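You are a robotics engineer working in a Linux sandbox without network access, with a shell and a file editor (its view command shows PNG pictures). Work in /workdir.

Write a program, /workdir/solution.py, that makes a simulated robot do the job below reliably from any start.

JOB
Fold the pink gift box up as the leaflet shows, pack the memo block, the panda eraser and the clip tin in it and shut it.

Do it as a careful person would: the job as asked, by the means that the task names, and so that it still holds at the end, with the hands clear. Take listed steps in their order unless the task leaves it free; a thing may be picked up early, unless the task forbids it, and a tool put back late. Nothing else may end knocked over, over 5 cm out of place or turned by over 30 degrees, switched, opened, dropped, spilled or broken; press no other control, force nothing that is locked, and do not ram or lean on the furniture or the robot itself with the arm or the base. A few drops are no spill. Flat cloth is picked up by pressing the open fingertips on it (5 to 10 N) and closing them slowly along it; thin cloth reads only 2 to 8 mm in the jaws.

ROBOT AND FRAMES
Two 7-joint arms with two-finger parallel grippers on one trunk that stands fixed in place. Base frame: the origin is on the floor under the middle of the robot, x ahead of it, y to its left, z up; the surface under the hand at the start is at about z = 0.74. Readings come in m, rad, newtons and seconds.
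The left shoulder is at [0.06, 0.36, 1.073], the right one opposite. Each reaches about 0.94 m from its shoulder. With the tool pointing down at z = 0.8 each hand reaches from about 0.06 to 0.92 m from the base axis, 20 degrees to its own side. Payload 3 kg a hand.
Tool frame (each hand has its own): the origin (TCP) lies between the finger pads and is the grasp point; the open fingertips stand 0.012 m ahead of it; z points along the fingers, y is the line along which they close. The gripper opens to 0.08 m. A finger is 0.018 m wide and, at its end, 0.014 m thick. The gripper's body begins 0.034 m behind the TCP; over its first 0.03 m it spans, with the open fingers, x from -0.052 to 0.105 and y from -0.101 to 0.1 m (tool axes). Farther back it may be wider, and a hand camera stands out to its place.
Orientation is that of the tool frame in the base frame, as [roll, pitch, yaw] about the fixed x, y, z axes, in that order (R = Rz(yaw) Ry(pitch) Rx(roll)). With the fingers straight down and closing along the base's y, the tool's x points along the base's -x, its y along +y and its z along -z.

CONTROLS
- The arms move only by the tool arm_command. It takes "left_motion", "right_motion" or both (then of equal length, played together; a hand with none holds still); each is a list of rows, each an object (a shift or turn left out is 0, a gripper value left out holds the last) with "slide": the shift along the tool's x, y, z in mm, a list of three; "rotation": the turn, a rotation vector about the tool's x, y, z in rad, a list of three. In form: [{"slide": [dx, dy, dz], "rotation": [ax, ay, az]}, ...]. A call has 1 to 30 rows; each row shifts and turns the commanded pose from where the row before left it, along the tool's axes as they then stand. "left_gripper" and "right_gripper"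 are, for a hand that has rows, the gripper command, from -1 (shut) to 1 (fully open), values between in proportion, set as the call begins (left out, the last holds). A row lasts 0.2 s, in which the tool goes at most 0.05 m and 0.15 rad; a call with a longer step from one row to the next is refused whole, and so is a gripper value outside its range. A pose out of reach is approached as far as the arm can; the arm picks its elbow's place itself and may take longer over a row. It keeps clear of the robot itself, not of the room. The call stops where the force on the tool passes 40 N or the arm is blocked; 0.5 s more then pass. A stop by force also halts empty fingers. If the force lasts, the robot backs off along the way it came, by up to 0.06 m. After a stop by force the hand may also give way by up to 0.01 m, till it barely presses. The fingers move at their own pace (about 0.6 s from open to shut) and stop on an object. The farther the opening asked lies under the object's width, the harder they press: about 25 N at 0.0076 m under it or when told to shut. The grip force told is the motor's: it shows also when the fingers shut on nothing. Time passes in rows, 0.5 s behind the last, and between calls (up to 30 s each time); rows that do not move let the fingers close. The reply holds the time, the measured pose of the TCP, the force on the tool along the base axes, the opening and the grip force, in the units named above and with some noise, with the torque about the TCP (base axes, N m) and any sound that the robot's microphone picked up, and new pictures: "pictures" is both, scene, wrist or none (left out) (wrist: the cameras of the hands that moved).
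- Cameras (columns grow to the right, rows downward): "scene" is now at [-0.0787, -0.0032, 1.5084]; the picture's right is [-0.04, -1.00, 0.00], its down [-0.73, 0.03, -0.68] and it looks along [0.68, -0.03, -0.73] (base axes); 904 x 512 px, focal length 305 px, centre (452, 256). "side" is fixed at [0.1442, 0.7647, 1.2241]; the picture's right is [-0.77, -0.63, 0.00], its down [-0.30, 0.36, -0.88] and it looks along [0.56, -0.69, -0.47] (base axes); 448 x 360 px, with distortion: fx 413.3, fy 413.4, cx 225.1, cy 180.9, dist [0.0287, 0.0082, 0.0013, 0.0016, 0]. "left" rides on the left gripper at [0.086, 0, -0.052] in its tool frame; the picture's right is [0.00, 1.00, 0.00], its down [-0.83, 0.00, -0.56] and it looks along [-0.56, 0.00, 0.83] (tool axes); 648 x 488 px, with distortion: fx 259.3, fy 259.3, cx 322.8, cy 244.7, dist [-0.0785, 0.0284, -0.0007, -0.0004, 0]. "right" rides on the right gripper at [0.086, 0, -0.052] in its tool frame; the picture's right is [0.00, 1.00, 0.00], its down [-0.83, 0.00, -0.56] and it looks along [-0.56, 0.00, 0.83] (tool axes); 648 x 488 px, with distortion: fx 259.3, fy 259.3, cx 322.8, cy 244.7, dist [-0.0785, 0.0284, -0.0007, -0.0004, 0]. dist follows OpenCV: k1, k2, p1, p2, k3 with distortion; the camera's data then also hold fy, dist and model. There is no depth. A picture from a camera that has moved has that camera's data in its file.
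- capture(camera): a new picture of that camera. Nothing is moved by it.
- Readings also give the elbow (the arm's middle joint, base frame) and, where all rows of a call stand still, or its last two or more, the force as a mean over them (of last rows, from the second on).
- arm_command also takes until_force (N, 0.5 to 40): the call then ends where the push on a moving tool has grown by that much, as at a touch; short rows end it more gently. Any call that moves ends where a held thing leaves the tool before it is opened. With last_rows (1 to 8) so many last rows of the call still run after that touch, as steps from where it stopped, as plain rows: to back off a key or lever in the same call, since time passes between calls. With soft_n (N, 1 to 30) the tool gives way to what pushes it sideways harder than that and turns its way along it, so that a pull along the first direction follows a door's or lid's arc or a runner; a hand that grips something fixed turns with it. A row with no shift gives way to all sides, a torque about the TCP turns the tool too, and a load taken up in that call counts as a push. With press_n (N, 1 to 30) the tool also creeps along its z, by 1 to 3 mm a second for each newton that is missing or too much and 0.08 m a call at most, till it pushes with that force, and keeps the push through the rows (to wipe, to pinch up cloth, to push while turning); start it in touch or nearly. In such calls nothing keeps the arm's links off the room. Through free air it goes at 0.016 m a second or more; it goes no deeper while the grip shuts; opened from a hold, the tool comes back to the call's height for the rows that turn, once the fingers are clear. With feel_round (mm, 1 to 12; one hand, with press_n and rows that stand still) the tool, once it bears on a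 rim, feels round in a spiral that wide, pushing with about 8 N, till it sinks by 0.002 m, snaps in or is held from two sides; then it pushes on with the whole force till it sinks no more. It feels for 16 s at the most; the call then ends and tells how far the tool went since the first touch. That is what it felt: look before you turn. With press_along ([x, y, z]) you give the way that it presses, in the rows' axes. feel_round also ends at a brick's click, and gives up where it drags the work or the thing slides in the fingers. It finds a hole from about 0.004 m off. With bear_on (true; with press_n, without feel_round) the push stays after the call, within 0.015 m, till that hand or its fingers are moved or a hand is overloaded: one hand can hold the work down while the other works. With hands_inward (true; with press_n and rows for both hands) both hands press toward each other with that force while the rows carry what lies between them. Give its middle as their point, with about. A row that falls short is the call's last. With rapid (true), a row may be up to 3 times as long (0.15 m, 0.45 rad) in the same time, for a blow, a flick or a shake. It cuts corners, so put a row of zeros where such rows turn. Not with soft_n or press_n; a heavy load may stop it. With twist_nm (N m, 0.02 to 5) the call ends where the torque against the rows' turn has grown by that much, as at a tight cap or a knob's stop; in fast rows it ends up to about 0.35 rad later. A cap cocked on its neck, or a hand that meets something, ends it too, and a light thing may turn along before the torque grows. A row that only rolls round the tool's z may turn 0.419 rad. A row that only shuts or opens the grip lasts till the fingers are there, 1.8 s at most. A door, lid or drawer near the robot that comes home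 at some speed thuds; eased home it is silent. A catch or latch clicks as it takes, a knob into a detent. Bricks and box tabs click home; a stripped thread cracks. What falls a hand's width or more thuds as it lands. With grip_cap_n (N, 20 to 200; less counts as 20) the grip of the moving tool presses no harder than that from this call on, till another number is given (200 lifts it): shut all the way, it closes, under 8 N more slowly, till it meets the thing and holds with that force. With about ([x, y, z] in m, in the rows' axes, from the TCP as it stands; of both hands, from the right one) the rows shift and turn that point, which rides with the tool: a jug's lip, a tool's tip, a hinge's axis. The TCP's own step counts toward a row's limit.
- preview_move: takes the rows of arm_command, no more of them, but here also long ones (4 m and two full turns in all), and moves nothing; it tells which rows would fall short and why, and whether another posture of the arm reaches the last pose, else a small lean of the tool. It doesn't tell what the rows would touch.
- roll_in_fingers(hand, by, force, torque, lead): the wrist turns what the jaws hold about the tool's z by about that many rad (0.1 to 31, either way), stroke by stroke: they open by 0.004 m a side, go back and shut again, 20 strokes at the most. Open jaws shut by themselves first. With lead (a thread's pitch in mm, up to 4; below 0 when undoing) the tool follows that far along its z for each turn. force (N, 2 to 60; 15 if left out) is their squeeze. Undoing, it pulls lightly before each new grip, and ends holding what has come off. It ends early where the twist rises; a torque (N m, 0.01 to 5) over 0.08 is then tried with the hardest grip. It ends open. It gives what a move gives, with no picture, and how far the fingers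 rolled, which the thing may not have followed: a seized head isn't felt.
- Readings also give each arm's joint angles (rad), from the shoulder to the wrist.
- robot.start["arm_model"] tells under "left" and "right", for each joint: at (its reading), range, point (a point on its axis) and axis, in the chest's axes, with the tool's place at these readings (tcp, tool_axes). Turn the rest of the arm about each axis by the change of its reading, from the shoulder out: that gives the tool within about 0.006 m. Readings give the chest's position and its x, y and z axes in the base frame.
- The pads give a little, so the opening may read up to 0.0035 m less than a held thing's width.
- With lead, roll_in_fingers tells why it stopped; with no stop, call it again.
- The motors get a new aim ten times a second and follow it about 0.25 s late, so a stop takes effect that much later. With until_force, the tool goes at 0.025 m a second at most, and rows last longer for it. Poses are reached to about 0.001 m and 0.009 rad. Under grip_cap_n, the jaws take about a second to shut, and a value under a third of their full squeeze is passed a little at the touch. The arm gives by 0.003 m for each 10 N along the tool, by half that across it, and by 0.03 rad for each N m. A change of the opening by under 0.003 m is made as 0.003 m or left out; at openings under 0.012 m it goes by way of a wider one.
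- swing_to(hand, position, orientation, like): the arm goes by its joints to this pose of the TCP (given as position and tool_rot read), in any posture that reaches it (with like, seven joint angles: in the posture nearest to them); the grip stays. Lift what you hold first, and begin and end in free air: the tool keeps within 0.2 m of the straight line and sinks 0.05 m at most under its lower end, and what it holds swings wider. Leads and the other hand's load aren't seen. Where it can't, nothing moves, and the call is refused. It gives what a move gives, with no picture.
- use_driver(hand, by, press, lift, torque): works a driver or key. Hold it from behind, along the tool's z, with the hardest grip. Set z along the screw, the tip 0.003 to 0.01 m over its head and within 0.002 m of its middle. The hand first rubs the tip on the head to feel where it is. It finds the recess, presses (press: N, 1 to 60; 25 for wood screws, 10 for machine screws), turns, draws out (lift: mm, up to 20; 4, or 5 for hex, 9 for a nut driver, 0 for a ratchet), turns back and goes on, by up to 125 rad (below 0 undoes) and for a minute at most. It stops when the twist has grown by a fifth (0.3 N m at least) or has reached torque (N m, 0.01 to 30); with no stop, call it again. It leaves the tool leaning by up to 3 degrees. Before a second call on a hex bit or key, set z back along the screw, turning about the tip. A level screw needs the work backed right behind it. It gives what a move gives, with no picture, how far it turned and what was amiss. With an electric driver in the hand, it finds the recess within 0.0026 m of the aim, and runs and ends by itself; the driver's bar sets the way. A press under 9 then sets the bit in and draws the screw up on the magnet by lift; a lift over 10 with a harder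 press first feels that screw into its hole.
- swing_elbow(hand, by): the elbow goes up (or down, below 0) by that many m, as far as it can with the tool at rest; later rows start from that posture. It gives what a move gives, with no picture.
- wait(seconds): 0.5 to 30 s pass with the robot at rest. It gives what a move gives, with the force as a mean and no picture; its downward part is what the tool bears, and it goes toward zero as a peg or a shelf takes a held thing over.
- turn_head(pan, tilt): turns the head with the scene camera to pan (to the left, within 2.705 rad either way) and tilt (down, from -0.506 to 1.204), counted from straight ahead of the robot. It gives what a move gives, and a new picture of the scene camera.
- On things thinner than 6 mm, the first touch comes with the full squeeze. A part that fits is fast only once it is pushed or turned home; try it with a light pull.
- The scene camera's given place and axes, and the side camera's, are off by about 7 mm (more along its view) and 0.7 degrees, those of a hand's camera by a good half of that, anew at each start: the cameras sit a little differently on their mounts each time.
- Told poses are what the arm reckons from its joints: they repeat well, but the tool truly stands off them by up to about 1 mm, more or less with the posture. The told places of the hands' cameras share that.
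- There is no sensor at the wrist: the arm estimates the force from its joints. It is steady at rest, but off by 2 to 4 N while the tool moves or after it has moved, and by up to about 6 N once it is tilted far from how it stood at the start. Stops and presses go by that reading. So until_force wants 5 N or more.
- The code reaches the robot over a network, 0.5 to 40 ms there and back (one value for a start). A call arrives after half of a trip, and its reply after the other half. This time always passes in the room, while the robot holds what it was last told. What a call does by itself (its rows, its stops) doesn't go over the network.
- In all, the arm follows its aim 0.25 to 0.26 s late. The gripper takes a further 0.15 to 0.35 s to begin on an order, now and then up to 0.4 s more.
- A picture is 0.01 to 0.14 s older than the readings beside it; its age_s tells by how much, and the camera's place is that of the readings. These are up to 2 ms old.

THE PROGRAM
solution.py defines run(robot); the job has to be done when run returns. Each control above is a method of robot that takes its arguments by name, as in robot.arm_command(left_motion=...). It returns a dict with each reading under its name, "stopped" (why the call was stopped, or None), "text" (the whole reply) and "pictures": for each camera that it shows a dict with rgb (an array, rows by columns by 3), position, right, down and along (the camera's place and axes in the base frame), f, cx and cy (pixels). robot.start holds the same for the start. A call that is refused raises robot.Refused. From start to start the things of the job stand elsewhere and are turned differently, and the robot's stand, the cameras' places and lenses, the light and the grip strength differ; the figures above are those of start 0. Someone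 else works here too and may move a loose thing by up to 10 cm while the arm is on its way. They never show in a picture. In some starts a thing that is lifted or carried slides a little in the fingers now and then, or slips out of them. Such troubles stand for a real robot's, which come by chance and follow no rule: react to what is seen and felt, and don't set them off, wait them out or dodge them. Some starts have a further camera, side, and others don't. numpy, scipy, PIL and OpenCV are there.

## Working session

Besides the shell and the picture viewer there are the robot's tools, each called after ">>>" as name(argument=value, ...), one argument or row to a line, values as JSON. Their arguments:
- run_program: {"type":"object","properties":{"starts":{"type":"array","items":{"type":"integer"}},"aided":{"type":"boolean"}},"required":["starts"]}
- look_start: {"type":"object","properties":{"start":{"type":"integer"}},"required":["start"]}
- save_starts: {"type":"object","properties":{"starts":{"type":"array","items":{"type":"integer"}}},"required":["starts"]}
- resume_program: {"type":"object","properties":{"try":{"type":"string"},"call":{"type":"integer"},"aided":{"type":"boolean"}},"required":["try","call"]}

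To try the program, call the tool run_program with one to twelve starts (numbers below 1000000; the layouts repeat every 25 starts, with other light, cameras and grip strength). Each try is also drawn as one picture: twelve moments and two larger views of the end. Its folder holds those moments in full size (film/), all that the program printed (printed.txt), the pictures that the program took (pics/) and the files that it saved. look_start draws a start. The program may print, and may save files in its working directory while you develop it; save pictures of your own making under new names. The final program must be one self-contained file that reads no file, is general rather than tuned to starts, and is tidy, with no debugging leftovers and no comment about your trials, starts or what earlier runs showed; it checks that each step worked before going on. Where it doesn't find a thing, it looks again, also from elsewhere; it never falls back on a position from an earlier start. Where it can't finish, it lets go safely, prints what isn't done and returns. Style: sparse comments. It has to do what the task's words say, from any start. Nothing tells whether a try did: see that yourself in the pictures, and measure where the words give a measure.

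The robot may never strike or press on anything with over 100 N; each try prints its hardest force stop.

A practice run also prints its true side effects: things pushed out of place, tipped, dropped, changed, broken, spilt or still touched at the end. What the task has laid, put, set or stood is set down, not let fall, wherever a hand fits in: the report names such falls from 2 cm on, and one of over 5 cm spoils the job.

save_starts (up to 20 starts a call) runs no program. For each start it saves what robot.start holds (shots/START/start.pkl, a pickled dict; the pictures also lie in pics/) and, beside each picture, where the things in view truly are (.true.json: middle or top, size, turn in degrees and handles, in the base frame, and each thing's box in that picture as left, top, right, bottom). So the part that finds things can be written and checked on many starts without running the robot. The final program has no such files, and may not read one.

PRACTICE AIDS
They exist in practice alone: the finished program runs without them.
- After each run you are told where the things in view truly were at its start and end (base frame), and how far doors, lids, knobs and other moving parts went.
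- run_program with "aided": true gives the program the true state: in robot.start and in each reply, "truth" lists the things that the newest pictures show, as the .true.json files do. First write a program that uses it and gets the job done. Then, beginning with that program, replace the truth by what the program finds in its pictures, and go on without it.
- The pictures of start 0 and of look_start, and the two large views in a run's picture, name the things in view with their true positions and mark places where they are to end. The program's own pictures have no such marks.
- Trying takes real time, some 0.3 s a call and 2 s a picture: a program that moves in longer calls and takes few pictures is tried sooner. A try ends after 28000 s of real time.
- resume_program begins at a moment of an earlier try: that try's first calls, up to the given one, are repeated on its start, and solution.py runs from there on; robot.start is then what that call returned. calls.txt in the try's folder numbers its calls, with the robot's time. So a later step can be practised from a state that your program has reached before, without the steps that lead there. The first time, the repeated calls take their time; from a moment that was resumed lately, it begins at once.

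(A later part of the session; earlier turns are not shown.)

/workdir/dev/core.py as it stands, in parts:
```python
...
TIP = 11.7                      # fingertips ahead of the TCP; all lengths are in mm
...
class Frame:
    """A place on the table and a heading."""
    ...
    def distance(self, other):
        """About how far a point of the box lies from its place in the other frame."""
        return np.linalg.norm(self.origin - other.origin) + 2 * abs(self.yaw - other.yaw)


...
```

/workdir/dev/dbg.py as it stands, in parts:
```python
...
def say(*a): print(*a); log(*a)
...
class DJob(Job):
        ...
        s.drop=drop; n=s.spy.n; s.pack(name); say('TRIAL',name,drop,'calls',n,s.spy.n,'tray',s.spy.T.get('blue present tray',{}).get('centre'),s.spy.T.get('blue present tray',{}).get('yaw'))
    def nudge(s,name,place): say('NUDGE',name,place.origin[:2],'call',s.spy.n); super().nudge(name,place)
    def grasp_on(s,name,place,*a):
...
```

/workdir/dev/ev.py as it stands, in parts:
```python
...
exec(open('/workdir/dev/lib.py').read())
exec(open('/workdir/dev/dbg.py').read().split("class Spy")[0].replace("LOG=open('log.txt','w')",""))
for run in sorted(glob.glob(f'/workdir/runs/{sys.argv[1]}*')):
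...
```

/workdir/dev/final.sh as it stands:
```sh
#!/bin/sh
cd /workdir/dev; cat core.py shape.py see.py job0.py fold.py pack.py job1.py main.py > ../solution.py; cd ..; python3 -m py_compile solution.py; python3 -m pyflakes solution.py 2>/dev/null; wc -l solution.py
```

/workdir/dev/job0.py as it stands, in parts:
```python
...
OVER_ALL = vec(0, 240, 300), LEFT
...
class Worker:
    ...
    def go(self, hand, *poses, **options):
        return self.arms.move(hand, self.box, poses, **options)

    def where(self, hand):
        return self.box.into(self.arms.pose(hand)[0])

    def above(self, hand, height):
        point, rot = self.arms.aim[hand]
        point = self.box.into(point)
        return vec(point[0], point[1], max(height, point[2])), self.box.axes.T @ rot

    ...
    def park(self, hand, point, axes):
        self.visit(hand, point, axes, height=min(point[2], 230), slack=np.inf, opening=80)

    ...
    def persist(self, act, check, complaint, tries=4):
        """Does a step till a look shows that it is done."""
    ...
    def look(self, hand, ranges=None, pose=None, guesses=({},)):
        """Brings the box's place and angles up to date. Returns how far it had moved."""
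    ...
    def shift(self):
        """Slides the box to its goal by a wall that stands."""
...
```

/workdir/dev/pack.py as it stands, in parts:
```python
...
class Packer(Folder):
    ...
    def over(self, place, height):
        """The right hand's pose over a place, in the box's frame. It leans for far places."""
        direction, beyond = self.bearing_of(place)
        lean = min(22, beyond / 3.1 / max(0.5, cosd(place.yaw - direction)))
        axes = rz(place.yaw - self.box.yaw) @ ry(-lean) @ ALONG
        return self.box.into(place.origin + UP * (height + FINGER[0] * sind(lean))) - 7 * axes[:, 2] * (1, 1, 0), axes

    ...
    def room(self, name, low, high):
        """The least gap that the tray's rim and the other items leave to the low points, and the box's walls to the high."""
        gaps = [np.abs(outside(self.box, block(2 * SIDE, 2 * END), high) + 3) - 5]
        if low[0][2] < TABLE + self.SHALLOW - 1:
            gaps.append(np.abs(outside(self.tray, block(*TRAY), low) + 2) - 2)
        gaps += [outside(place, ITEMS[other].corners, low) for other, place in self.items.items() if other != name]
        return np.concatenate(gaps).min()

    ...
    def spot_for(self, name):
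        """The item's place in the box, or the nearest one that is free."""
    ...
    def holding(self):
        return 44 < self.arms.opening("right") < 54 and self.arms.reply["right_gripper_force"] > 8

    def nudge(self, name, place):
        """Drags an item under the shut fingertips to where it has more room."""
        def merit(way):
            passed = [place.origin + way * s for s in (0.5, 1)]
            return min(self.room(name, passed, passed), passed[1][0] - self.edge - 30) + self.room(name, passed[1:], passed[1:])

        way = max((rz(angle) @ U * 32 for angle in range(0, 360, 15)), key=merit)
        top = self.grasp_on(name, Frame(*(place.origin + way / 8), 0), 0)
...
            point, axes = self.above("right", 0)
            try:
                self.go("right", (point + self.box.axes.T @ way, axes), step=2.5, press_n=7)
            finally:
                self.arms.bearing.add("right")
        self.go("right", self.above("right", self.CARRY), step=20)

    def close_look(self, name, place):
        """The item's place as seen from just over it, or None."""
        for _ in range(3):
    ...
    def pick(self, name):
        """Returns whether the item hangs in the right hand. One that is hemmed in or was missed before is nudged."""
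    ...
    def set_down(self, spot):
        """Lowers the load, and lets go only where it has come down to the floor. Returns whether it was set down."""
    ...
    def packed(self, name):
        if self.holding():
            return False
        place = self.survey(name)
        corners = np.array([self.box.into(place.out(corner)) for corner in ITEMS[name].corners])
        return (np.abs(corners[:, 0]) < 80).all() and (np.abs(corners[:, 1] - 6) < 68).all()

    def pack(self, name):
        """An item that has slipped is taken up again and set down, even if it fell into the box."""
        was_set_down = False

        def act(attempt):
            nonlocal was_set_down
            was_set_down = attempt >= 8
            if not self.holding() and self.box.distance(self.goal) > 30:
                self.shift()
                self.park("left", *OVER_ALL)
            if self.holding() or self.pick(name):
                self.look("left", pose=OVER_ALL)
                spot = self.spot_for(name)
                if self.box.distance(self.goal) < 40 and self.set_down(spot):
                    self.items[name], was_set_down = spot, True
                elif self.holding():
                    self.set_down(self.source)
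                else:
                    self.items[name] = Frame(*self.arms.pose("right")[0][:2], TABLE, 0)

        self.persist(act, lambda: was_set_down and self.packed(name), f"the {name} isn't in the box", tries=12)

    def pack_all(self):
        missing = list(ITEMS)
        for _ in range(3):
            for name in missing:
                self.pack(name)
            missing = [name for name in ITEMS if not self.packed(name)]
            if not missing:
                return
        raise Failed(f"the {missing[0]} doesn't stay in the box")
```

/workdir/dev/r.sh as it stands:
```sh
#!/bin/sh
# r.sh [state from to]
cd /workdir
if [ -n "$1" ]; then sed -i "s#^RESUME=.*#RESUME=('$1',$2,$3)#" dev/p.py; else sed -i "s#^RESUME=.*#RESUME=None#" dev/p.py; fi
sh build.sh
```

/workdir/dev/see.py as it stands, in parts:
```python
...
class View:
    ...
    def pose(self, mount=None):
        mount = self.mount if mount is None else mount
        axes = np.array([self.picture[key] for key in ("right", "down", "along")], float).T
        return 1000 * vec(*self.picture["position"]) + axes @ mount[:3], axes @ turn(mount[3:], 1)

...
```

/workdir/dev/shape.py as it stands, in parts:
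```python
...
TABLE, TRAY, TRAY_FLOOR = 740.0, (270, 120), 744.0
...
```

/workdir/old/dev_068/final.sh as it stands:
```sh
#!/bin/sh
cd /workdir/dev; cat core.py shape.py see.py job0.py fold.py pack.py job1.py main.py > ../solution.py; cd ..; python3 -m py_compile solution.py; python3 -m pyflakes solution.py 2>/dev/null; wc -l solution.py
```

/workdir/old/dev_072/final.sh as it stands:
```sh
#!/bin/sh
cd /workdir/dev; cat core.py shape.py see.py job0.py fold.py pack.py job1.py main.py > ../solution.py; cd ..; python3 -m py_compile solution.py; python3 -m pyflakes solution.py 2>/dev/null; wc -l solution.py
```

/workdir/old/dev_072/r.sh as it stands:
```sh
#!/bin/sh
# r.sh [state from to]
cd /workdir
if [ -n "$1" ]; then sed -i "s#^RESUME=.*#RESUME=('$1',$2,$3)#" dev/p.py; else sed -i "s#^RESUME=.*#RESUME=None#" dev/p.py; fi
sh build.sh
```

```bash
cd /workdir; python3 - <<'E'
p='/workdir/dev/pack.py'; s=open(p).read()
def sub(a,b):
    global s
    assert s.count(a)==1,a
    s=s.replace(a,b)
sub('''    def nudge(self, name, place):
        """Drags an item under the shut fingertips to where it has more room."""
''','''    def nudge(self, name, place, taller=12.5):
        """Feels for an item's top. If that is so high, drags it to where it has more room, and returns True."""
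''')
sub('''        if not self.go("right", self.over(top, TIP + 4), step=3, until_force=6):
''','''        felt = not self.go("right", self.over(top, TIP + 3), step=3, until_force=6) and self.where("right")[2] > TIP + taller
        if felt:
''')
sub('''        self.go("right", self.above("right", self.CARRY), step=20)

''','''        self.go("right", self.above("right", self.CARRY), step=20)
        return felt

''')
a=s.index('    def pack(self'); b=s.index('    def pack_all')
s=s[:a]+'''    def pack(self, name):
        """An item that has slipped is taken up again and set down, even if it fell into the box."""
        tried, was_set_down = 0, False

        def act(attempt):
            nonlocal tried, was_set_down
            tried, was_set_down = attempt, False
            if attempt and not self.holding():
                self.look("left", pose=OVER_ALL)
                if self.box.distance(self.goal) > 30:
                    self.shift()
                    self.park("left", *OVER_ALL)
            if self.holding() or self.pick(name):
                self.look("left", pose=OVER_ALL)
                spot = self.spot_for(name)
                if self.box.distance(self.goal) < 40 and self.set_down(spot):
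                    self.items[name], was_set_down = spot, True
                elif self.holding():
                    self.set_down(self.source)
                else:
                    self.items[name] = Frame(*self.arms.pose("right")[0][:2], TABLE, 0)

        def lies_in_box():
            if (was_set_down or tried >= 6) and self.packed(name):
                return not tried or not self.nudge(name, self.items[name], taller=42)       # topples what stands on edge
            return False

        self.persist(act, lies_in_box, f"the {name} isn't in the box", tries=12)

'''+s[b:]
open(p,'w').write(s)
p='/workdir/dev/dbg.py'; s=open(p).read()
sub("def nudge(s,name,place): say('NUDGE',name,place.origin[:2],'call',s.spy.n); super().nudge(name,place)","def nudge(s,name,place,**k): n=s.spy.n; r=super().nudge(name,place,**k); say('NUDGE',name,place.origin[:2],k,r,'call',n); return r")
open(p,'w').write(s)
p='/workdir/dev/p.py'; s=open(p).read()
s=s.replace("RESUME=","""STAGES+=[('pack',E),('trial',T,'box',-30,-78,0,83),('trial',T,'box',-35,-77,10,83),('trial',T,'box',-35,-79.5,0,83)] #33-36
RESUME=""",1)
open(p,'w').write(s)
E
sh dev/r.sh 072_start300009/state426.pkl 33 37; cat dev/pack.py
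```

```text
def outside(frame, corners, points):
    """How far each point lies outside the outline of a frame's corners; inside counts below 0."""
    hull = cv2.convexHull(np.float32(corners[:, :2]))
    return vec(*(-cv2.pointPolygonTest(hull, frame.into(point)[:2].tolist(), True) for point in points))


class Packer(Folder):
    CARRY = WALL + 34       # the TCP's height with an item in the hand
    OPEN = 63               # the jaws' opening round an item
    DEEP, SHALLOW = 8, 14   # fingertip heights that keep the palm over the box's walls, and the tips over the tray's rim

    def __init__(self, robot):
        super().__init__(robot)
        self.items, self.source, self.missed, self.tray_pressed = {}, None, None, False

    def floor(self, place):
        if (np.abs(self.box.into(place.origin)[:2]) < (SIDE, END)).all():
            return TABLE + CARD
        return TRAY_FLOOR if (np.abs(self.tray.into(place.origin)[:2]) < vec(*TRAY) / 2).all() else TABLE

    def sight(self, view, name, around, span):
        score, place = search_item(view, ITEMS[name], around.origin, span, self.floor(around))
        if self.floor(place) != self.floor(around):
            score, place = search_item(view, ITEMS[name], place.origin, 10, self.floor(place))
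        enough = 0.36 if self.floor(place) == TABLE + CARD else ITEMS[name].enough      # nothing in the box resembles an item
        if score > enough and place.origin[0] > self.edge + 12:
            self.items[name] = place
            return place

    def bearing_of(self, place):
        """A place's direction from the right shoulder, and how far it lies beyond the upright hand's reach."""
        x, y = place.origin[:2] - SHOULDER
        return np.degrees(np.arctan2(y, x)), max(0, np.hypot(x, y) - REACH)

    def over(self, place, height):
        """The right hand's pose over a place, in the box's frame. It leans for far places."""
        direction, beyond = self.bearing_of(place)
        lean = min(22, beyond / 3.1 / max(0.5, cosd(place.yaw - direction)))
        axes = rz(place.yaw - self.box.yaw) @ ry(-lean) @ ALONG
        return self.box.into(place.origin + UP * (height + FINGER[0] * sind(lean))) - 7 * axes[:, 2] * (1, 1, 0), axes

    def survey(self, name):
        """Looks for an item where it was last, then over the tray, the box and the table around."""
        middle = (self.box.origin + self.tray.origin) / 2
        spots = [self.items.get(name, self.tray).origin, self.tray.origin, self.box.origin, middle,
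                 middle + 130 * U, self.tray.origin - 160 * V, middle - 130 * U, self.tray.origin + 130 * U]
        for spot in spots:
            around = Frame(*spot, 0)
            view = self.view_from("right", *self.over(Frame(*(spot - 30 * U), 0), 230))
            score, tray = search_tray([view], self.tray.origin, 120)
            if score > 0.58 and view.inside(view.project(tray.origin + block(*TRAY) @ tray.axes.T)).sum() >= 6:
                self.tray = tray
            for other in ITEMS:
                if other in self.items and other != name:
                    self.sight(view, other, self.items[other], 60)
                elif other != name:
                    self.sight(view, other, around, 200)
            place = self.sight(view, name, around, 200) or self.sight(view, name, around, 50)
            if place:
                return place
        raise Failed(f"the {name} isn't to be seen")

    def room(self, name, low, high):
        """The least gap that the tray's rim and the other items leave to the low points, and the box's walls to the high."""
        gaps = [np.abs(outside(self.box, block(2 * SIDE, 2 * END), high) + 3) - 5]
        if low[0][2] < TABLE + self.SHALLOW - 1:
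            gaps.append(np.abs(outside(self.tray, block(*TRAY), low) + 2) - 2)
        gaps += [outside(place, ITEMS[other].corners, low) for other, place in self.items.items() if other != name]
        return np.concatenate(gaps).min()

    def finger_room(self, name, grasp, opening=OPEN):
        """The room round the fingers, which thicken upward."""
        return self.room(name, *([grasp.out((x, s * y, 0)) for x in (-9, -3, 3, 9) for s in (1, -1)
                                  for y in opening / 2 + np.linspace(-4, thickness, 6)] for thickness in (FINGER[1], 24)))

    def grasp_on(self, name, place, opening=OPEN):
        """The grasp that leaves the fingers most room, as a frame between their tips whose y the jaws close along."""
        direction, beyond = self.bearing_of(place)

        def merit(grasp):
            room = min(self.finger_room(name, grasp, opening), 8)
            return room - 0.8 * grasp.origin[2] - abs(grasp.yaw - direction) * (1 + beyond) / 30

        yaws = place.yaw + 90 + (max(ITEMS[name].period, 10) if opening else 10) * np.arange(-36, 37)
        heights = (self.DEEP, self.SHALLOW) if self.floor(place) == TRAY_FLOOR else (self.DEEP,)
        return max((Frame(*place.origin[:2], TABLE + z, yaw) for z in heights for yaw in yaws if -50 <= yaw < 130), key=merit)

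    def spot_for(self, name):
        """The item's place in the box, or the nearest one that is free."""
        own_u, own_v, yaw = ITEMS[name].place

        def merit(spot):
            body = [spot.out(point) for point in ITEMS[name].corners @ rz(90).T]
            room = min(self.finger_room(name, spot), self.room(name, body + [spot.origin], body), 4)
            return room - np.linalg.norm(self.box.into(spot.origin)[:2] - (own_u, own_v)) / 50

        return max((Frame(*self.box.out((u, v, self.DEEP)), self.box.yaw + yaw)
                    for u in (own_u, -50, -25, 0, 25, 50) for v in (own_v, -15, 0, 18, 48 if yaw else 8)), key=merit)

    def holding(self):
        return 44 < self.arms.opening("right") < 54 and self.arms.reply["right_gripper_force"] > 8

    def nudge(self, name, place, taller=12.5):
        """Feels for an item's top. If that is so high, drags it to where it has more room, and returns True."""
        def merit(way):
            passed = [place.origin + way * s for s in (0.5, 1)]
            return min(self.room(name, passed, passed), passed[1][0] - self.edge - 30) + self.room(name, passed[1:], passed[1:])

        way = max((rz(angle) @ U * 32 for angle in range(0, 360, 15)), key=merit)
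        top = self.grasp_on(name, Frame(*(place.origin + way / 8), 0), 0)
        self.go("right", self.over(top, 90), opening=0)
        felt = not self.go("right", self.over(top, TIP + 3), step=3, until_force=6) and self.where("right")[2] > TIP + taller
        if felt:
            point, axes = self.above("right", 0)
            try:
                self.go("right", (point + self.box.axes.T @ way, axes), step=2.5, press_n=7)
            finally:
                self.arms.bearing.add("right")
        self.go("right", self.above("right", self.CARRY), step=20)
        return felt

    def close_look(self, name, place):
        """The item's place as seen from just over it, or None."""
        for _ in range(3):
            grasp = self.grasp_on(name, place)
            ahead = 0 if self.floor(place) == TRAY_FLOOR else 60      # steeply enough to see past the box's walls
            view = self.view_from("right", *self.over(Frame(*grasp.out(ahead * U), grasp.yaw), 96 + ahead / 3))
            before, place = place, self.sight(view, name, place, 60)
            if place is None or np.linalg.norm(place.origin - before.origin) < 12:
                break
        return place

    def pick(self, name):
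        """Returns whether the item hangs in the right hand. One that is hemmed in or was missed before is nudged."""
        hand, rough = "right", self.survey(name)
        seen = self.close_look(name, rough)
        place = seen or rough
        grasp = self.grasp_on(name, place)
        again = self.missed and np.linalg.norm(self.missed.origin - place.origin) < 12
        on_tray = self.floor(place) == TRAY_FLOOR
        if (again or seen and self.finger_room(name, grasp) < 1) and not (on_tray and self.tray_pressed):
            self.missed, self.tray_pressed = None, self.tray_pressed or on_tray     # the tray may slide along, so once only
            self.nudge(name, place)
            return False
        self.missed = place
        if not seen:
            return False
        self.go(hand, self.over(grasp, 81), self.over(grasp, TIP + 52), opening=self.OPEN)
        self.go(hand, self.over(grasp, TIP), step=5, until_force=7)
        if self.where(hand)[2] < self.over(grasp, TIP + 2.5)[0][2]:
            self.arms.grip(hand, 0)
        if self.holding():
            self.source, self.missed = grasp, None
        else:
            self.arms.grip(hand, self.OPEN)
        self.go(hand, self.above(hand, self.CARRY), step=15, carrying=True)
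        return self.holding()

    def set_down(self, spot):
        """Lowers the load, and lets go only where it has come down to the floor. Returns whether it was set down."""
        hand = "right"
        point, axes = self.over(spot, TABLE + self.CARRY - spot.origin[2])
        entry = vec(point[0], min(point[1], max(self.where(hand)[1], -110)), point[2])     # not over what is packed
        self.go(hand, self.above(hand, self.CARRY), (entry, axes), (point, axes), step=20, carrying=True)
        if self.holding() and self.go(hand, self.over(spot, TIP + 19), step=5, until_force=6, carrying=True):
            self.go(hand, self.over(spot, TIP - 7), step=2, until_force=5, carrying=True)
        down = self.where(hand)[2] < TIP + 22
        if down or not self.holding():
            self.arms.grip(hand, self.OPEN)
        self.go(hand, self.above(hand, self.CARRY), step=20, carrying=True)
        return down

    def packed(self, name):
        if self.holding():
            return False
        place = self.survey(name)
        corners = np.array([self.box.into(place.out(corner)) for corner in ITEMS[name].corners])
        return (np.abs(corners[:, 0]) < 80).all() and (np.abs(corners[:, 1] - 6) < 68).all()

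    def pack(self, name):
        """An item that has slipped is taken up again and set down, even if it fell into the box."""
        tried, was_set_down = 0, False

        def act(attempt):
            nonlocal tried, was_set_down
            tried, was_set_down = attempt, False
            if attempt and not self.holding():
                self.look("left", pose=OVER_ALL)
                if self.box.distance(self.goal) > 30:
                    self.shift()
                    self.park("left", *OVER_ALL)
            if self.holding() or self.pick(name):
                self.look("left", pose=OVER_ALL)
                spot = self.spot_for(name)
                if self.box.distance(self.goal) < 40 and self.set_down(spot):
                    self.items[name], was_set_down = spot, True
                elif self.holding():
                    self.set_down(self.source)
                else:
                    self.items[name] = Frame(*self.arms.pose("right")[0][:2], TABLE, 0)

        def lies_in_box():
            if (was_set_down or tried >= 6) and self.packed(name):
                return not tried or not self.nudge(name, self.items[name], taller=42)       # topples what stands on edge
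            return False

        self.persist(act, lies_in_box, f"the {name} isn't in the box", tries=12)

    def pack_all(self):
        missing = list(ITEMS)
        for _ in range(3):
            for name in missing:
                self.pack(name)
            missing = [name for name in ITEMS if not self.packed(name)]
            if not missing:
                return
        raise Failed(f"the {missing[0]} doesn't stay in the box")
```

>>> resume_program(
  try="072_start300009",
  call=426,
  aided=true,
)

```text
start 300009: the program ran to its end; ended at 1121 s after 184 calls; force stops 0; side effects: none; picture: runs/079_start300009/film.png
truly, at the start (base frame, m): pink gift box middle [0.707, 0.237, 0.741], turned -5.0 degrees; memo block middle [0.682, -0.129, 0.753], turned -43.0 degrees; pink gift box inside top [0.707, 0.238, 0.743], turned -5.0 degrees; panda eraser middle [0.74, -0.073, 0.752], turned -52.0 degrees; clip tin middle [0.619, -0.19, 0.753], turned -46.0 degrees; pink gift box left side middle [0.591, 0.246, 0.741], turned to 0.0 degrees (shut 90.0, open 0.0); pink gift box left back ear middle [0.6, 0.352, 0.741], turned to 0.0 degrees (shut 90.0, open 0.0); blue present tray middle [0.676, -0.134, 0.746], turned -136.0 degrees; pink gift box left front ear middle [0.582, 0.139, 0.741], turned to -0.0 degrees (shut 90.0, open 0.0); pink gift box left lid wing middle [0.619, 0.455, 0.741], turned to 0.0 degrees (shut 90.0, open 0.0); pink gift box back wall middle [0.715, 0.342, 0.741], turned to -0.0 degrees (shut 90.0, open 0.0); pink gift box lid middle [0.724, 0.443, 0.741], turned to 0.0 degrees (shut 90.0, open 0.0); pink gift box front wall middle [0.698, 0.131, 0.741], turned to -0.0 degrees (shut 90.0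, open 0.0); pink gift box wall top middle [0.696, 0.103, 0.741], turned to -0.0 degrees (shut 90.0, open 0.0); pink gift box inner wall middle [0.693, 0.076, 0.741], turned to -0.0 degrees (shut 90.0, open 0.0); pink gift box right side middle [0.822, 0.227, 0.741], turned to 0.0 degrees (shut 90.0, open 0.0)
truly, at the end (base frame, m): pink gift box middle [0.612, 0.119, 0.741], turned 0.0 degrees; memo block middle [0.647, 0.137, 0.752], turned -90.0 degrees; pink gift box inside top [0.612, 0.121, 0.743], turned 0.0 degrees; panda eraser middle [0.63, 0.085, 0.751], turned -1.0 degrees; clip tin middle [0.576, 0.134, 0.752], turned 39.0 degrees; pink gift box left side middle [0.52, 0.119, 0.766], turned to 88.7 degrees (shut 90.0, open 0.0); pink gift box left back ear middle [0.547, 0.197, 0.767], turned to 91.0 degrees (shut 90.0, open 0.0); pink gift box wall top middle [0.612, 0.041, 0.791], turned to 80.1 degrees (shut 90.0, open 0.0); pink gift box inner wall middle [0.612, 0.044, 0.768], turned to 98.9 degrees (shut 90.0, open 0.0); pink gift box left front ear middle [0.549, 0.04, 0.767], turned to 89.6 degrees (shut 90.0, open 0.0); pink gift box front wall middle [0.612, 0.037, 0.766], turned to 89.5 degrees (shut 90.0, open 0.0); pink gift box back wall middle [0.611, 0.221, 0.755], turned to 34.2 degrees (shut 90.0, open 0.0); pink gift box right back ear middle [0.676, 0.197, 0.767], turned to 90.8 degrees (shut 90.0, open 0.0); pink gift box right side middle [0.704, 0.12, 0.766], turned to 88.7 degrees (shut 90.0, open 0.0); pink gift box right front ear middle [0.675, 0.041, 0.767], turned to 89.6 degrees (shut 90.0, open 0.0); pink gift box lid flap middle [0.611, 0.351, 0.894], turned to 50.8 degrees (shut 90.0, open 0.0)
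truly, parts that move: pink gift box left side turns from 90 (shut) to 0 (open) degrees: 0 at the start, 0 to 88.7 on the way, 88.7 at the end; pink gift box left back ear turns from 90 (shut) to 0 (open) degrees: 0 at the start, 0 to 91 on the way, 91 at the end; pink gift box left front ear turns from 90 (shut) to 0 (open) degrees: -0 at the start, -0 to 89.6 on the way, 89.6 at the end; pink gift box left lid wing turns from 90 (shut) to 0 (open) degrees: 0 at the start, 0 to 90.2 on the way, 90.2 at the end; pink gift box back wall turns from 90 (shut) to 0 (open) degrees: -0 at the start, -0 to 34.3 on the way, 34.2 at the end; pink gift box lid turns from 90 (shut) to 0 (open) degrees: 0 at the start, 0 to 9.1 on the way, 9.1 at the end; pink gift box front wall turns from 90 (shut) to 0 (open) degrees: -0 at the start, -0 to 89.5 on the way, 89.5 at the end; pink gift box wall top turns from 90 (shut) to 0 (open) degrees: -0 at the start, -0 to 80.1 on the way, 80.1 at the end
NUDGE clip tin [574.9 133.9] {'taller': 42} False call 489
TRIAL clip tin ('box', -30, -78, 0, 83) calls 447 492 tray [0.676, -0.134, 0.746] -136.0
NUDGE clip tin [574.3  66.1] {} True call 519
NUDGE clip tin [569.8  74.6] {} True call 533
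NUDGE clip tin [575.  135.2] {'taller': 42} False call 562
TRIAL clip tin ('box', -35, -77, 10, 83) calls 492 565 tray [0.676, -0.134, 0.746] -136.0
NUDGE clip tin [575.9 134.4] {'taller': 42} False call 607
TRIAL clip tin ('box', -35, -79.5, 0, 83) calls 565 610 tray [0.676, -0.134, 0.746] -136.0
all done t=1121
```

```bash
cd /workdir; python3 - <<'E'
p='/workdir/dev/pack.py'; s=open(p).read()
def sub(a,b):
    global s
    assert s.count(a)==1,a
    s=s.replace(a,b)
sub('''                self.look("left", pose=OVER_ALL)
                if self.box.distance(self.goal) > 30:
                    self.shift()
                    self.park("left", *OVER_ALL)
''','''                self.look("left", pose=OVER_ALL)
            if not self.holding() and self.box.distance(self.goal) > 30:
                self.shift()
                self.park("left", *OVER_ALL)
''')
open(p,'w').write(s)
E
sh dev/final.sh; cp solution.py old/final_080.py; rm -rf old/dev_080; cp -r dev old/dev_080
```

```text
1484 solution.py
```

>>> run_program(
  starts=[7000,80026,900027,1103,2204,3305,44007,550010,6611,77012,880013,9915],
)

```text
start 7000: the program ran to its end; ended at 1051 s after 543 calls; force stops 1, the hardest at 40 N; side effects: none; picture: runs/080_start7000/film.png
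truly, at the start (base frame, m): pink gift box middle [0.591, 0.111, 0.741], turned -13.0 degrees; memo block middle [0.663, -0.159, 0.753], turned 112.0 degrees; pink gift box inside top [0.591, 0.113, 0.743], turned -13.0 degrees; panda eraser middle [0.587, -0.185, 0.752], turned 103.0 degrees; clip tin middle [0.746, -0.131, 0.753], turned 109.0 degrees; pink gift box left side middle [0.478, 0.136, 0.741], turned to 0.0 degrees (shut 90.0, open 0.0); pink gift box left back ear middle [0.501, 0.239, 0.741], turned to 0.0 degrees (shut 90.0, open 0.0); pink gift box back wall middle [0.614, 0.215, 0.741], turned to -0.0 degrees (shut 90.0, open 0.0); pink gift box left front ear middle [0.454, 0.031, 0.741], turned to -0.0 degrees (shut 90.0, open 0.0); pink gift box front wall middle [0.568, 0.007, 0.741], turned to -0.0 degrees (shut 90.0, open 0.0); pink gift box left lid wing middle [0.533, 0.339, 0.741], turned to 0.0 degrees (shut 90.0, open 0.0); pink gift box lid middle [0.636, 0.313, 0.741], turned to 0.0 degrees (shut 90.0, open 0.0); pink gift box wall top middle [0.562, -0.02, 0.741], turned to -0.0 degrees (shut 90.0, open 0.0); pink gift box inner wall middle [0.556, -0.047, 0.741], turned to 0.0 degrees (shut 90.0, open 0.0); blue present tray middle [0.67, -0.157, 0.746], turned 19.0 degrees; pink gift box right side middle [0.704, 0.086, 0.741], turned to 0.0 degrees (shut 90.0, open 0.0)
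truly, at the end (base frame, m): pink gift box middle [0.558, 0.07, 0.741], turned 0.0 degrees; memo block middle [0.594, 0.083, 0.752], turned 90.0 degrees; pink gift box inside top [0.558, 0.072, 0.743], turned 0.0 degrees; panda eraser middle [0.577, 0.035, 0.751], turned -179.0 degrees; clip tin middle [0.522, 0.084, 0.752], turned 87.0 degrees; pink gift box wall top middle [0.558, -0.008, 0.791], turned to 80.3 degrees (shut 90.0, open 0.0); pink gift box front wall middle [0.558, -0.011, 0.766], turned to 89.5 degrees (shut 90.0, open 0.0); pink gift box inner wall middle [0.558, -0.004, 0.768], turned to 98.7 degrees (shut 90.0, open 0.0); pink gift box lid flap middle [0.558, 0.0, 0.764], turned to 84.8 degrees (shut 90.0, open 0.0); pink gift box left front ear middle [0.496, -0.008, 0.766], turned to 89.6 degrees (shut 90.0, open 0.0); pink gift box right front ear middle [0.621, -0.008, 0.766], turned to 89.6 degrees (shut 90.0, open 0.0); blue present tray middle [0.67, -0.156, 0.746], turned 19.0 degrees; pink gift box lid middle [0.558, 0.077, 0.787], turned to 94.9 degrees (shut 90.0, open 0.0); pink gift box left lid wing middle [0.471, 0.075, 0.768], turned to 89.0 degrees (shut 90.0, open 0.0); pink gift box left side middle [0.467, 0.07, 0.766], turned to 89.7 degrees (shut 90.0, open 0.0); pink gift box left back ear middle [0.494, 0.149, 0.766], turned to 89.8 degrees (shut 90.0, open 0.0)
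truly, parts that move: pink gift box left side turns from 90 (shut) to 0 (open) degrees: 0 at the start, -0.2 to 147 on the way, 89.7 at the end; pink gift box left back ear turns from 90 (shut) to 0 (open) degrees: 0 at the start, -25.3 to 157.7 on the way, 89.8 at the end; pink gift box back wall turns from 90 (shut) to 0 (open) degrees: -0 at the start, -7.7 to 90.5 on the way, 87.6 at the end; pink gift box left front ear turns from 90 (shut) to 0 (open) degrees: -0 at the start, -24.9 to 157 on the way, 89.6 at the end; pink gift box front wall turns from 90 (shut) to 0 (open) degrees: -0 at the start, -1.6 to 91.7 on the way, 89.5 at the end; pink gift box left lid wing turns from 90 (shut) to 0 (open) degrees: 0 at the start, 0 to 153.2 on the way, 89 at the end; pink gift box lid turns from 90 (shut) to 0 (open) degrees: 0 at the start, -0.2 to 94.9 on the way, 94.9 at the end; pink gift box wall top turns from 90 (shut) to 0 (open) degrees: -0 at the start, -0.4 to 98.3 on the way, 80.3 at the end
The box is folded, packed and shut.

start 80026: the program ran to its end; ended at 1021 s after 525 calls; force stops 0; side effects: none; picture: runs/080_start80026/film.png
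truly, at the start (base frame, m): pink gift box middle [0.642, 0.247, 0.741], turned -5.0 degrees; memo block middle [0.658, -0.07, 0.753], turned -75.0 degrees; pink gift box inside top [0.642, 0.249, 0.743], turned -5.0 degrees; panda eraser middle [0.736, -0.053, 0.752], turned -84.0 degrees; clip tin middle [0.572, -0.089, 0.753], turned -78.0 degrees; pink gift box left side middle [0.526, 0.257, 0.741], turned to 0.0 degrees (shut 90.0, open 0.0); pink gift box left back ear middle [0.535, 0.362, 0.741], turned to 0.0 degrees (shut 90.0, open 0.0); pink gift box left front ear middle [0.517, 0.15, 0.741], turned to -0.0 degrees (shut 90.0, open 0.0); pink gift box back wall middle [0.651, 0.353, 0.741], turned to -0.0 degrees (shut 90.0, open 0.0); pink gift box front wall middle [0.633, 0.141, 0.741], turned to -0.0 degrees (shut 90.0, open 0.0); pink gift box wall top middle [0.631, 0.113, 0.741], turned to -0.0 degrees (shut 90.0, open 0.0); pink gift box left lid wing middle [0.554, 0.466, 0.741], turned to 0.0 degrees (shut 90.0, open 0.0); pink gift box inner wall middle [0.628, 0.086, 0.741], turned to 0.0 degrees (shut 90.0, open 0.0); blue present tray middle [0.65, -0.072, 0.746], turned -168.0 degrees; pink gift box lid middle [0.659, 0.454, 0.741], turned to 0.0 degrees (shut 90.0, open 0.0); pink gift box right side middle [0.758, 0.237, 0.741], turned to 0.0 degrees (shut 90.0, open 0.0)
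truly, at the end (base frame, m): pink gift box middle [0.608, 0.15, 0.741], turned 0.0 degrees; memo block middle [0.643, 0.162, 0.752], turned -89.0 degrees; pink gift box inside top [0.608, 0.151, 0.743], turned 0.0 degrees; panda eraser middle [0.625, 0.115, 0.751], turned 2.0 degrees; clip tin middle [0.571, 0.163, 0.752], turned -107.0 degrees; pink gift box wall top middle [0.608, 0.071, 0.791], turned to 80.7 degrees (shut 90.0, open 0.0); blue present tray middle [0.65, -0.071, 0.746], turned -167.0 degrees; pink gift box front wall middle [0.608, 0.068, 0.766], turned to 89.5 degrees (shut 90.0, open 0.0); pink gift box inner wall middle [0.608, 0.075, 0.767], turned to 98.4 degrees (shut 90.0, open 0.0); pink gift box lid flap middle [0.608, 0.079, 0.765], turned to 85.4 degrees (shut 90.0, open 0.0); pink gift box right front ear middle [0.67, 0.071, 0.766], turned to 89.6 degrees (shut 90.0, open 0.0); pink gift box left front ear middle [0.545, 0.071, 0.766], turned to 89.6 degrees (shut 90.0, open 0.0); pink gift box lid middle [0.608, 0.157, 0.788], turned to 94.3 degrees (shut 90.0, open 0.0); pink gift box left lid wing middle [0.52, 0.154, 0.769], turned to 87.9 degrees (shut 90.0, open 0.0); pink gift box left side middle [0.516, 0.149, 0.766], turned to 89.6 degrees (shut 90.0, open 0.0); pink gift box left back ear middle [0.543, 0.228, 0.766], turned to 89.7 degrees (shut 90.0, open 0.0)
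truly, parts that move: pink gift box left side turns from 90 (shut) to 0 (open) degrees: 0 at the start, -0.1 to 144.9 on the way, 89.6 at the end; pink gift box left back ear turns from 90 (shut) to 0 (open) degrees: 0 at the start, -19.7 to 156.6 on the way, 89.7 at the end; pink gift box left front ear turns from 90 (shut) to 0 (open) degrees: -0 at the start, -19.4 to 156 on the way, 89.6 at the end; pink gift box back wall turns from 90 (shut) to 0 (open) degrees: -0 at the start, -7.6 to 90.5 on the way, 87.6 at the end; pink gift box front wall turns from 90 (shut) to 0 (open) degrees: -0 at the start, -1.4 to 91.9 on the way, 89.5 at the end; pink gift box wall top turns from 90 (shut) to 0 (open) degrees: -0 at the start, -0.5 to 97.6 on the way, 80.7 at the end; pink gift box left lid wing turns from 90 (shut) to 0 (open) degrees: 0 at the start, -1.3 to 151 on the way, 87.9 at the end; pink gift box inner wall turns from 90 (shut) to 0 (open) degrees: 0 at the start, 0 to 109.4 on the way, 98.4 at the end
The box is folded, packed and shut.

start 900027: the program ran to its end; ended at 1060 s after 553 calls; force stops 0; side effects: none; picture: runs/080_start900027/film.png
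truly, at the start (base frame, m): pink gift box middle [0.626, 0.138, 0.741], turned -12.0 degrees; memo block middle [0.777, -0.133, 0.753], turned 109.0 degrees; pink gift box inside top [0.626, 0.139, 0.743], turned -12.0 degrees; panda eraser middle [0.7, -0.155, 0.752], turned 100.0 degrees; clip tin middle [0.862, -0.109, 0.753], turned 106.0 degrees; pink gift box left side middle [0.512, 0.163, 0.741], turned to 0.0 degrees (shut 90.0, open 0.0); pink gift box left back ear middle [0.535, 0.266, 0.741], turned to 0.0 degrees (shut 90.0, open 0.0); pink gift box inner wall middle [0.591, -0.02, 0.741], turned to 0.0 degrees (shut 90.0, open 0.0); pink gift box left front ear middle [0.489, 0.058, 0.741], turned to -0.0 degrees (shut 90.0, open 0.0); pink gift box back wall middle [0.648, 0.242, 0.741], turned to -0.0 degrees (shut 90.0, open 0.0); pink gift box wall top middle [0.597, 0.007, 0.741], turned to -0.0 degrees (shut 90.0, open 0.0); pink gift box left lid wing middle [0.567, 0.366, 0.741], turned to 0.0 degrees (shut 90.0, open 0.0); blue present tray middle [0.785, -0.131, 0.746], turned 16.0 degrees; pink gift box front wall middle [0.603, 0.034, 0.741], turned to -0.0 degrees (shut 90.0, open 0.0); pink gift box right front ear middle [0.716, 0.008, 0.741], turned to -0.0 degrees (shut 90.0, open 0.0); pink gift box lid middle [0.67, 0.34, 0.741], turned to 0.0 degrees (shut 90.0, open 0.0)
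truly, at the end (base frame, m): pink gift box middle [0.559, 0.101, 0.741], turned 0.0 degrees; memo block middle [0.594, 0.113, 0.752], turned 90.0 degrees; pink gift box inside top [0.559, 0.102, 0.743], turned 0.0 degrees; panda eraser middle [0.577, 0.065, 0.751], turned 179.0 degrees; clip tin middle [0.518, 0.115, 0.752], turned 93.0 degrees; pink gift box wall top middle [0.559, 0.022, 0.791], turned to 81.8 degrees (shut 90.0, open 0.0); pink gift box front wall middle [0.559, 0.019, 0.766], turned to 89.5 degrees (shut 90.0, open 0.0); pink gift box inner wall middle [0.559, 0.026, 0.767], turned to 97.3 degrees (shut 90.0, open 0.0); pink gift box lid flap middle [0.559, 0.031, 0.764], turned to 84.8 degrees (shut 90.0, open 0.0); pink gift box right front ear middle [0.622, 0.022, 0.766], turned to 89.6 degrees (shut 90.0, open 0.0); pink gift box left front ear middle [0.497, 0.022, 0.766], turned to 89.6 degrees (shut 90.0, open 0.0); pink gift box lid middle [0.559, 0.108, 0.787], turned to 94.9 degrees (shut 90.0, open 0.0); pink gift box left lid wing middle [0.472, 0.105, 0.768], turned to 89.4 degrees (shut 90.0, open 0.0); pink gift box left side middle [0.468, 0.101, 0.766], turned to 89.7 degrees (shut 90.0, open 0.0); pink gift box left back ear middle [0.495, 0.179, 0.766], turned to 89.8 degrees (shut 90.0, open 0.0); pink gift box back wall middle [0.559, 0.183, 0.766], turned to 87.6 degrees (shut 90.0, open 0.0)
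truly, parts that move: pink gift box left side turns from 90 (shut) to 0 (open) degrees: 0 at the start, -0.2 to 146.5 on the way, 89.7 at the end; pink gift box left back ear turns from 90 (shut) to 0 (open) degrees: 0 at the start, -23.8 to 157.6 on the way, 89.8 at the end; pink gift box inner wall turns from 90 (shut) to 0 (open) degrees: 0 at the start, -1.2 to 105.2 on the way, 97.3 at the end; pink gift box left front ear turns from 90 (shut) to 0 (open) degrees: -0 at the start, -23.5 to 156.6 on the way, 89.6 at the end; pink gift box back wall turns from 90 (shut) to 0 (open) degrees: -0 at the start, -4.9 to 90.5 on the way, 87.6 at the end; pink gift box wall top turns from 90 (shut) to 0 (open) degrees: -0 at the start, -1.6 to 98.5 on the way, 81.8 at the end; pink gift box left lid wing turns from 90 (shut) to 0 (open) degrees: 0 at the start, 0 to 154.3 on the way, 89.4 at the end; pink gift box front wall turns from 90 (shut) to 0 (open) degrees: -0 at the start, -1.9 to 91.5 on the way, 89.5 at the end
The box is folded, packed and shut.

start 1103: the program ran to its end; ended at 1078 s after 552 calls; force stops 1, the hardest at 40 N; side effects: none; picture: runs/080_start1103/film.png
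truly, at the start (base frame, m): pink gift box middle [0.645, 0.308, 0.741], turned 28.0 degrees; memo block middle [0.727, -0.122, 0.753], turned 79.0 degrees; pink gift box inside top [0.644, 0.309, 0.743], turned 28.0 degrees; panda eraser middle [0.649, -0.103, 0.752], turned 70.0 degrees; clip tin middle [0.813, -0.142, 0.753], turned 76.0 degrees; pink gift box left side middle [0.543, 0.252, 0.741], turned to 0.0 degrees (shut 90.0, open 0.0); pink gift box left back ear middle [0.493, 0.345, 0.741], turned to 0.0 degrees (shut 90.0, open 0.0); pink gift box left front ear middle [0.594, 0.158, 0.741], turned to -0.0 degrees (shut 90.0, open 0.0); pink gift box back wall middle [0.594, 0.401, 0.741], turned to -0.0 degrees (shut 90.0, open 0.0); pink gift box left lid wing middle [0.452, 0.442, 0.741], turned to 0.0 degrees (shut 90.0, open 0.0); pink gift box front wall middle [0.696, 0.214, 0.741], turned to -0.0 degrees (shut 90.0, open 0.0); pink gift box wall top middle [0.709, 0.19, 0.741], turned to -0.0 degrees (shut 90.0, open 0.0); pink gift box inner wall middle [0.722, 0.166, 0.741], turned to -0.0 degrees (shut 90.0, open 0.0); pink gift box lid middle [0.546, 0.49, 0.741], turned to -0.0 degrees (shut 90.0, open 0.0); blue present tray middle [0.735, -0.124, 0.746], turned -14.0 degrees; pink gift box right side middle [0.747, 0.363, 0.741], turned to 0.0 degrees (shut 90.0, open 0.0)
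truly, at the end (base frame, m): pink gift box middle [0.558, 0.095, 0.741], turned 0.0 degrees; memo block middle [0.594, 0.11, 0.752], turned 90.0 degrees; pink gift box inside top [0.558, 0.096, 0.743], turned 0.0 degrees; panda eraser middle [0.576, 0.059, 0.751], turned -180.0 degrees; clip tin middle [0.522, 0.111, 0.752], turned 59.0 degrees; pink gift box wall top middle [0.558, 0.016, 0.791], turned to 79.7 degrees (shut 90.0, open 0.0); pink gift box front wall middle [0.558, 0.013, 0.766], turned to 89.5 degrees (shut 90.0, open 0.0); pink gift box inner wall middle [0.558, 0.02, 0.768], turned to 99.4 degrees (shut 90.0, open 0.0); pink gift box lid flap middle [0.558, 0.024, 0.765], turned to 85.5 degrees (shut 90.0, open 0.0); pink gift box left front ear middle [0.496, 0.016, 0.766], turned to 89.6 degrees (shut 90.0, open 0.0); pink gift box right front ear middle [0.621, 0.016, 0.766], turned to 89.6 degrees (shut 90.0, open 0.0); pink gift box lid middle [0.558, 0.102, 0.788], turned to 94.2 degrees (shut 90.0, open 0.0); pink gift box left lid wing middle [0.47, 0.099, 0.769], turned to 87.9 degrees (shut 90.0, open 0.0); pink gift box left side middle [0.466, 0.094, 0.766], turned to 89.5 degrees (shut 90.0, open 0.0); pink gift box left back ear middle [0.494, 0.173, 0.766], turned to 89.8 degrees (shut 90.0, open 0.0); blue present tray middle [0.735, -0.124, 0.746], turned -14.0 degrees
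truly, parts that move: pink gift box left side turns from 90 (shut) to 0 (open) degrees: 0 at the start, 0 to 146.2 on the way, 89.5 at the end; pink gift box left back ear turns from 90 (shut) to 0 (open) degrees: 0 at the start, -23.2 to 159.8 on the way, 89.8 at the end; pink gift box left front ear turns from 90 (shut) to 0 (open) degrees: -0 at the start, -22.9 to 157.2 on the way, 89.6 at the end; pink gift box back wall turns from 90 (shut) to 0 (open) degrees: -0 at the start, -9.3 to 90.5 on the way, 87.6 at the end; pink gift box left lid wing turns from 90 (shut) to 0 (open) degrees: 0 at the start, 0 to 151 on the way, 87.9 at the end; pink gift box front wall turns from 90 (shut) to 0 (open) degrees: -0 at the start, -2.5 to 91.9 on the way, 89.5 at the end; pink gift box wall top turns from 90 (shut) to 0 (open) degrees: -0 at the start, -0.4 to 97.6 on the way, 79.7 at the end; pink gift box inner wall turns from 90 (shut) to 0 (open) degrees: -0 at the start, -0 to 109.5 on the way, 99.4 at the end
The box is folded, packed and shut.

start 2204: the program ran to its end; ended at 1126 s after 568 calls; force stops 0; side effects: none; picture: runs/080_start2204/film.png
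truly, at the start (base frame, m): pink gift box middle [0.549, 0.138, 0.741], turned -31.0 degrees; memo block middle [0.637, -0.169, 0.753], turned 57.0 degrees; pink gift box inside top [0.55, 0.14, 0.743], turned -31.0 degrees; panda eraser middle [0.572, -0.122, 0.752], turned 48.0 degrees; clip tin middle [0.708, -0.22, 0.753], turned 54.0 degrees; blue present tray middle [0.643, -0.173, 0.746], turned -36.0 degrees; pink gift box back wall middle [0.604, 0.229, 0.741], turned to -0.0 degrees (shut 90.0, open 0.0); pink gift box right back ear middle [0.703, 0.169, 0.741], turned to 0.0 degrees (shut 90.0, open 0.0); pink gift box right side middle [0.649, 0.078, 0.741], turned to 0.0 degrees (shut 90.0, open 0.0); pink gift box right front ear middle [0.593, -0.014, 0.741], turned to -0.0 degrees (shut 90.0, open 0.0); pink gift box lid middle [0.656, 0.316, 0.741], turned to 0.0 degrees (shut 90.0, open 0.0); pink gift box left back ear middle [0.505, 0.289, 0.741], turned to 0.0 degrees (shut 90.0, open 0.0); pink gift box right lid wing middle [0.749, 0.264, 0.741], turned to 0.0 degrees (shut 90.0, open 0.0); pink gift box left side middle [0.45, 0.198, 0.741], turned to 0.0 degrees (shut 90.0, open 0.0); pink gift box front wall middle [0.494, 0.047, 0.741], turned to -0.0 degrees (shut 90.0, open 0.0); gift box leaflet middle [0.901, 0.192, 0.873], turned -91.0 degrees
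truly, at the end (base frame, m): pink gift box middle [0.563, 0.084, 0.741], turned 1.0 degrees; memo block middle [0.598, 0.1, 0.752], turned 0.0 degrees; pink gift box inside top [0.563, 0.086, 0.743], turned 1.0 degrees; panda eraser middle [0.581, 0.048, 0.751], turned -179.0 degrees; clip tin middle [0.525, 0.098, 0.752], turned 45.0 degrees; pink gift box wall top middle [0.563, 0.006, 0.791], turned to 80.3 degrees (shut 90.0, open 0.0); pink gift box front wall middle [0.563, 0.003, 0.766], turned to 89.5 degrees (shut 90.0, open 0.0); pink gift box inner wall middle [0.563, 0.01, 0.768], turned to 98.8 degrees (shut 90.0, open 0.0); pink gift box lid flap middle [0.563, 0.014, 0.764], turned to 84.9 degrees (shut 90.0, open 0.0); pink gift box right front ear middle [0.626, 0.007, 0.766], turned to 89.6 degrees (shut 90.0, open 0.0); pink gift box left front ear middle [0.501, 0.005, 0.766], turned to 89.6 degrees (shut 90.0, open 0.0); blue present tray middle [0.643, -0.173, 0.746], turned -36.0 degrees; pink gift box lid middle [0.563, 0.091, 0.787], turned to 94.8 degrees (shut 90.0, open 0.0); pink gift box left lid wing middle [0.475, 0.088, 0.768], turned to 87.9 degrees (shut 90.0, open 0.0); pink gift box left side middle [0.471, 0.084, 0.766], turned to 89.6 degrees (shut 90.0, open 0.0); pink gift box left back ear middle [0.498, 0.162, 0.766], turned to 89.8 degrees (shut 90.0, open 0.0)
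truly, parts that move: pink gift box back wall turns from 90 (shut) to 0 (open) degrees: -0 at the start, -8.3 to 90.5 on the way, 87.6 at the end; pink gift box right back ear turns from 90 (shut) to 0 (open) degrees: 0 at the start, -18.8 to 157.3 on the way, 89.9 at the end; pink gift box right side turns from 90 (shut) to 0 (open) degrees: 0 at the start, 0 to 144.6 on the way, 89.6 at the end; pink gift box right front ear turns from 90 (shut) to 0 (open) degrees: -0 at the start, -18.5 to 156.9 on the way, 89.6 at the end; pink gift box lid turns from 90 (shut) to 0 (open) degrees: 0 at the start, -0.2 to 94.8 on the way, 94.8 at the end; pink gift box left back ear turns from 90 (shut) to 0 (open) degrees: 0 at the start, -24.8 to 157.3 on the way, 89.8 at the end; pink gift box right lid wing turns from 90 (shut) to 0 (open) degrees: 0 at the start, 0 to 150.3 on the way, 87.9 at the end; pink gift box left side turns from 90 (shut) to 0 (open) degrees: 0 at the start, 0 to 146.8 on the way, 89.6 at the end
The box is folded, packed and shut.

start 3305: the program ran to its end; ended at 991 s after 499 calls; force stops 0; side effects: none; picture: runs/080_start3305/film.png
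truly, at the start (base frame, m): pink gift box middle [0.594, 0.06, 0.741], turned 28.0 degrees; memo block middle [0.654, -0.31, 0.753], turned 52.0 degrees; pink gift box inside top [0.593, 0.061, 0.743], turned 28.0 degrees; panda eraser middle [0.594, -0.257, 0.752], turned 43.0 degrees; clip tin middle [0.721, -0.367, 0.753], turned 49.0 degrees; pink gift box left back ear middle [0.442, 0.099, 0.741], turned to 0.0 degrees (shut 90.0, open 0.0); pink gift box left side middle [0.491, 0.005, 0.741], turned to 0.0 degrees (shut 90.0, open 0.0); pink gift box back wall middle [0.544, 0.154, 0.741], turned to -0.0 degrees (shut 90.0, open 0.0); pink gift box left lid wing middle [0.402, 0.196, 0.741], turned to 0.0 degrees (shut 90.0, open 0.0); pink gift box lid middle [0.497, 0.243, 0.741], turned to -0.0 degrees (shut 90.0, open 0.0); pink gift box left front ear middle [0.542, -0.089, 0.741], turned to -0.0 degrees (shut 90.0, open 0.0); blue present tray middle [0.66, -0.315, 0.746], turned -41.0 degrees; pink gift box front wall middle [0.644, -0.034, 0.741], turned to -0.0 degrees (shut 90.0, open 0.0); pink gift box right back ear middle [0.647, 0.207, 0.741], turned to 0.0 degrees (shut 90.0, open 0.0); pink gift box right side middle [0.697, 0.114, 0.741], turned to -0.0 degrees (shut 90.0, open 0.0); pink gift box wall top middle [0.657, -0.059, 0.741], turned to -0.0 degrees (shut 90.0, open 0.0)
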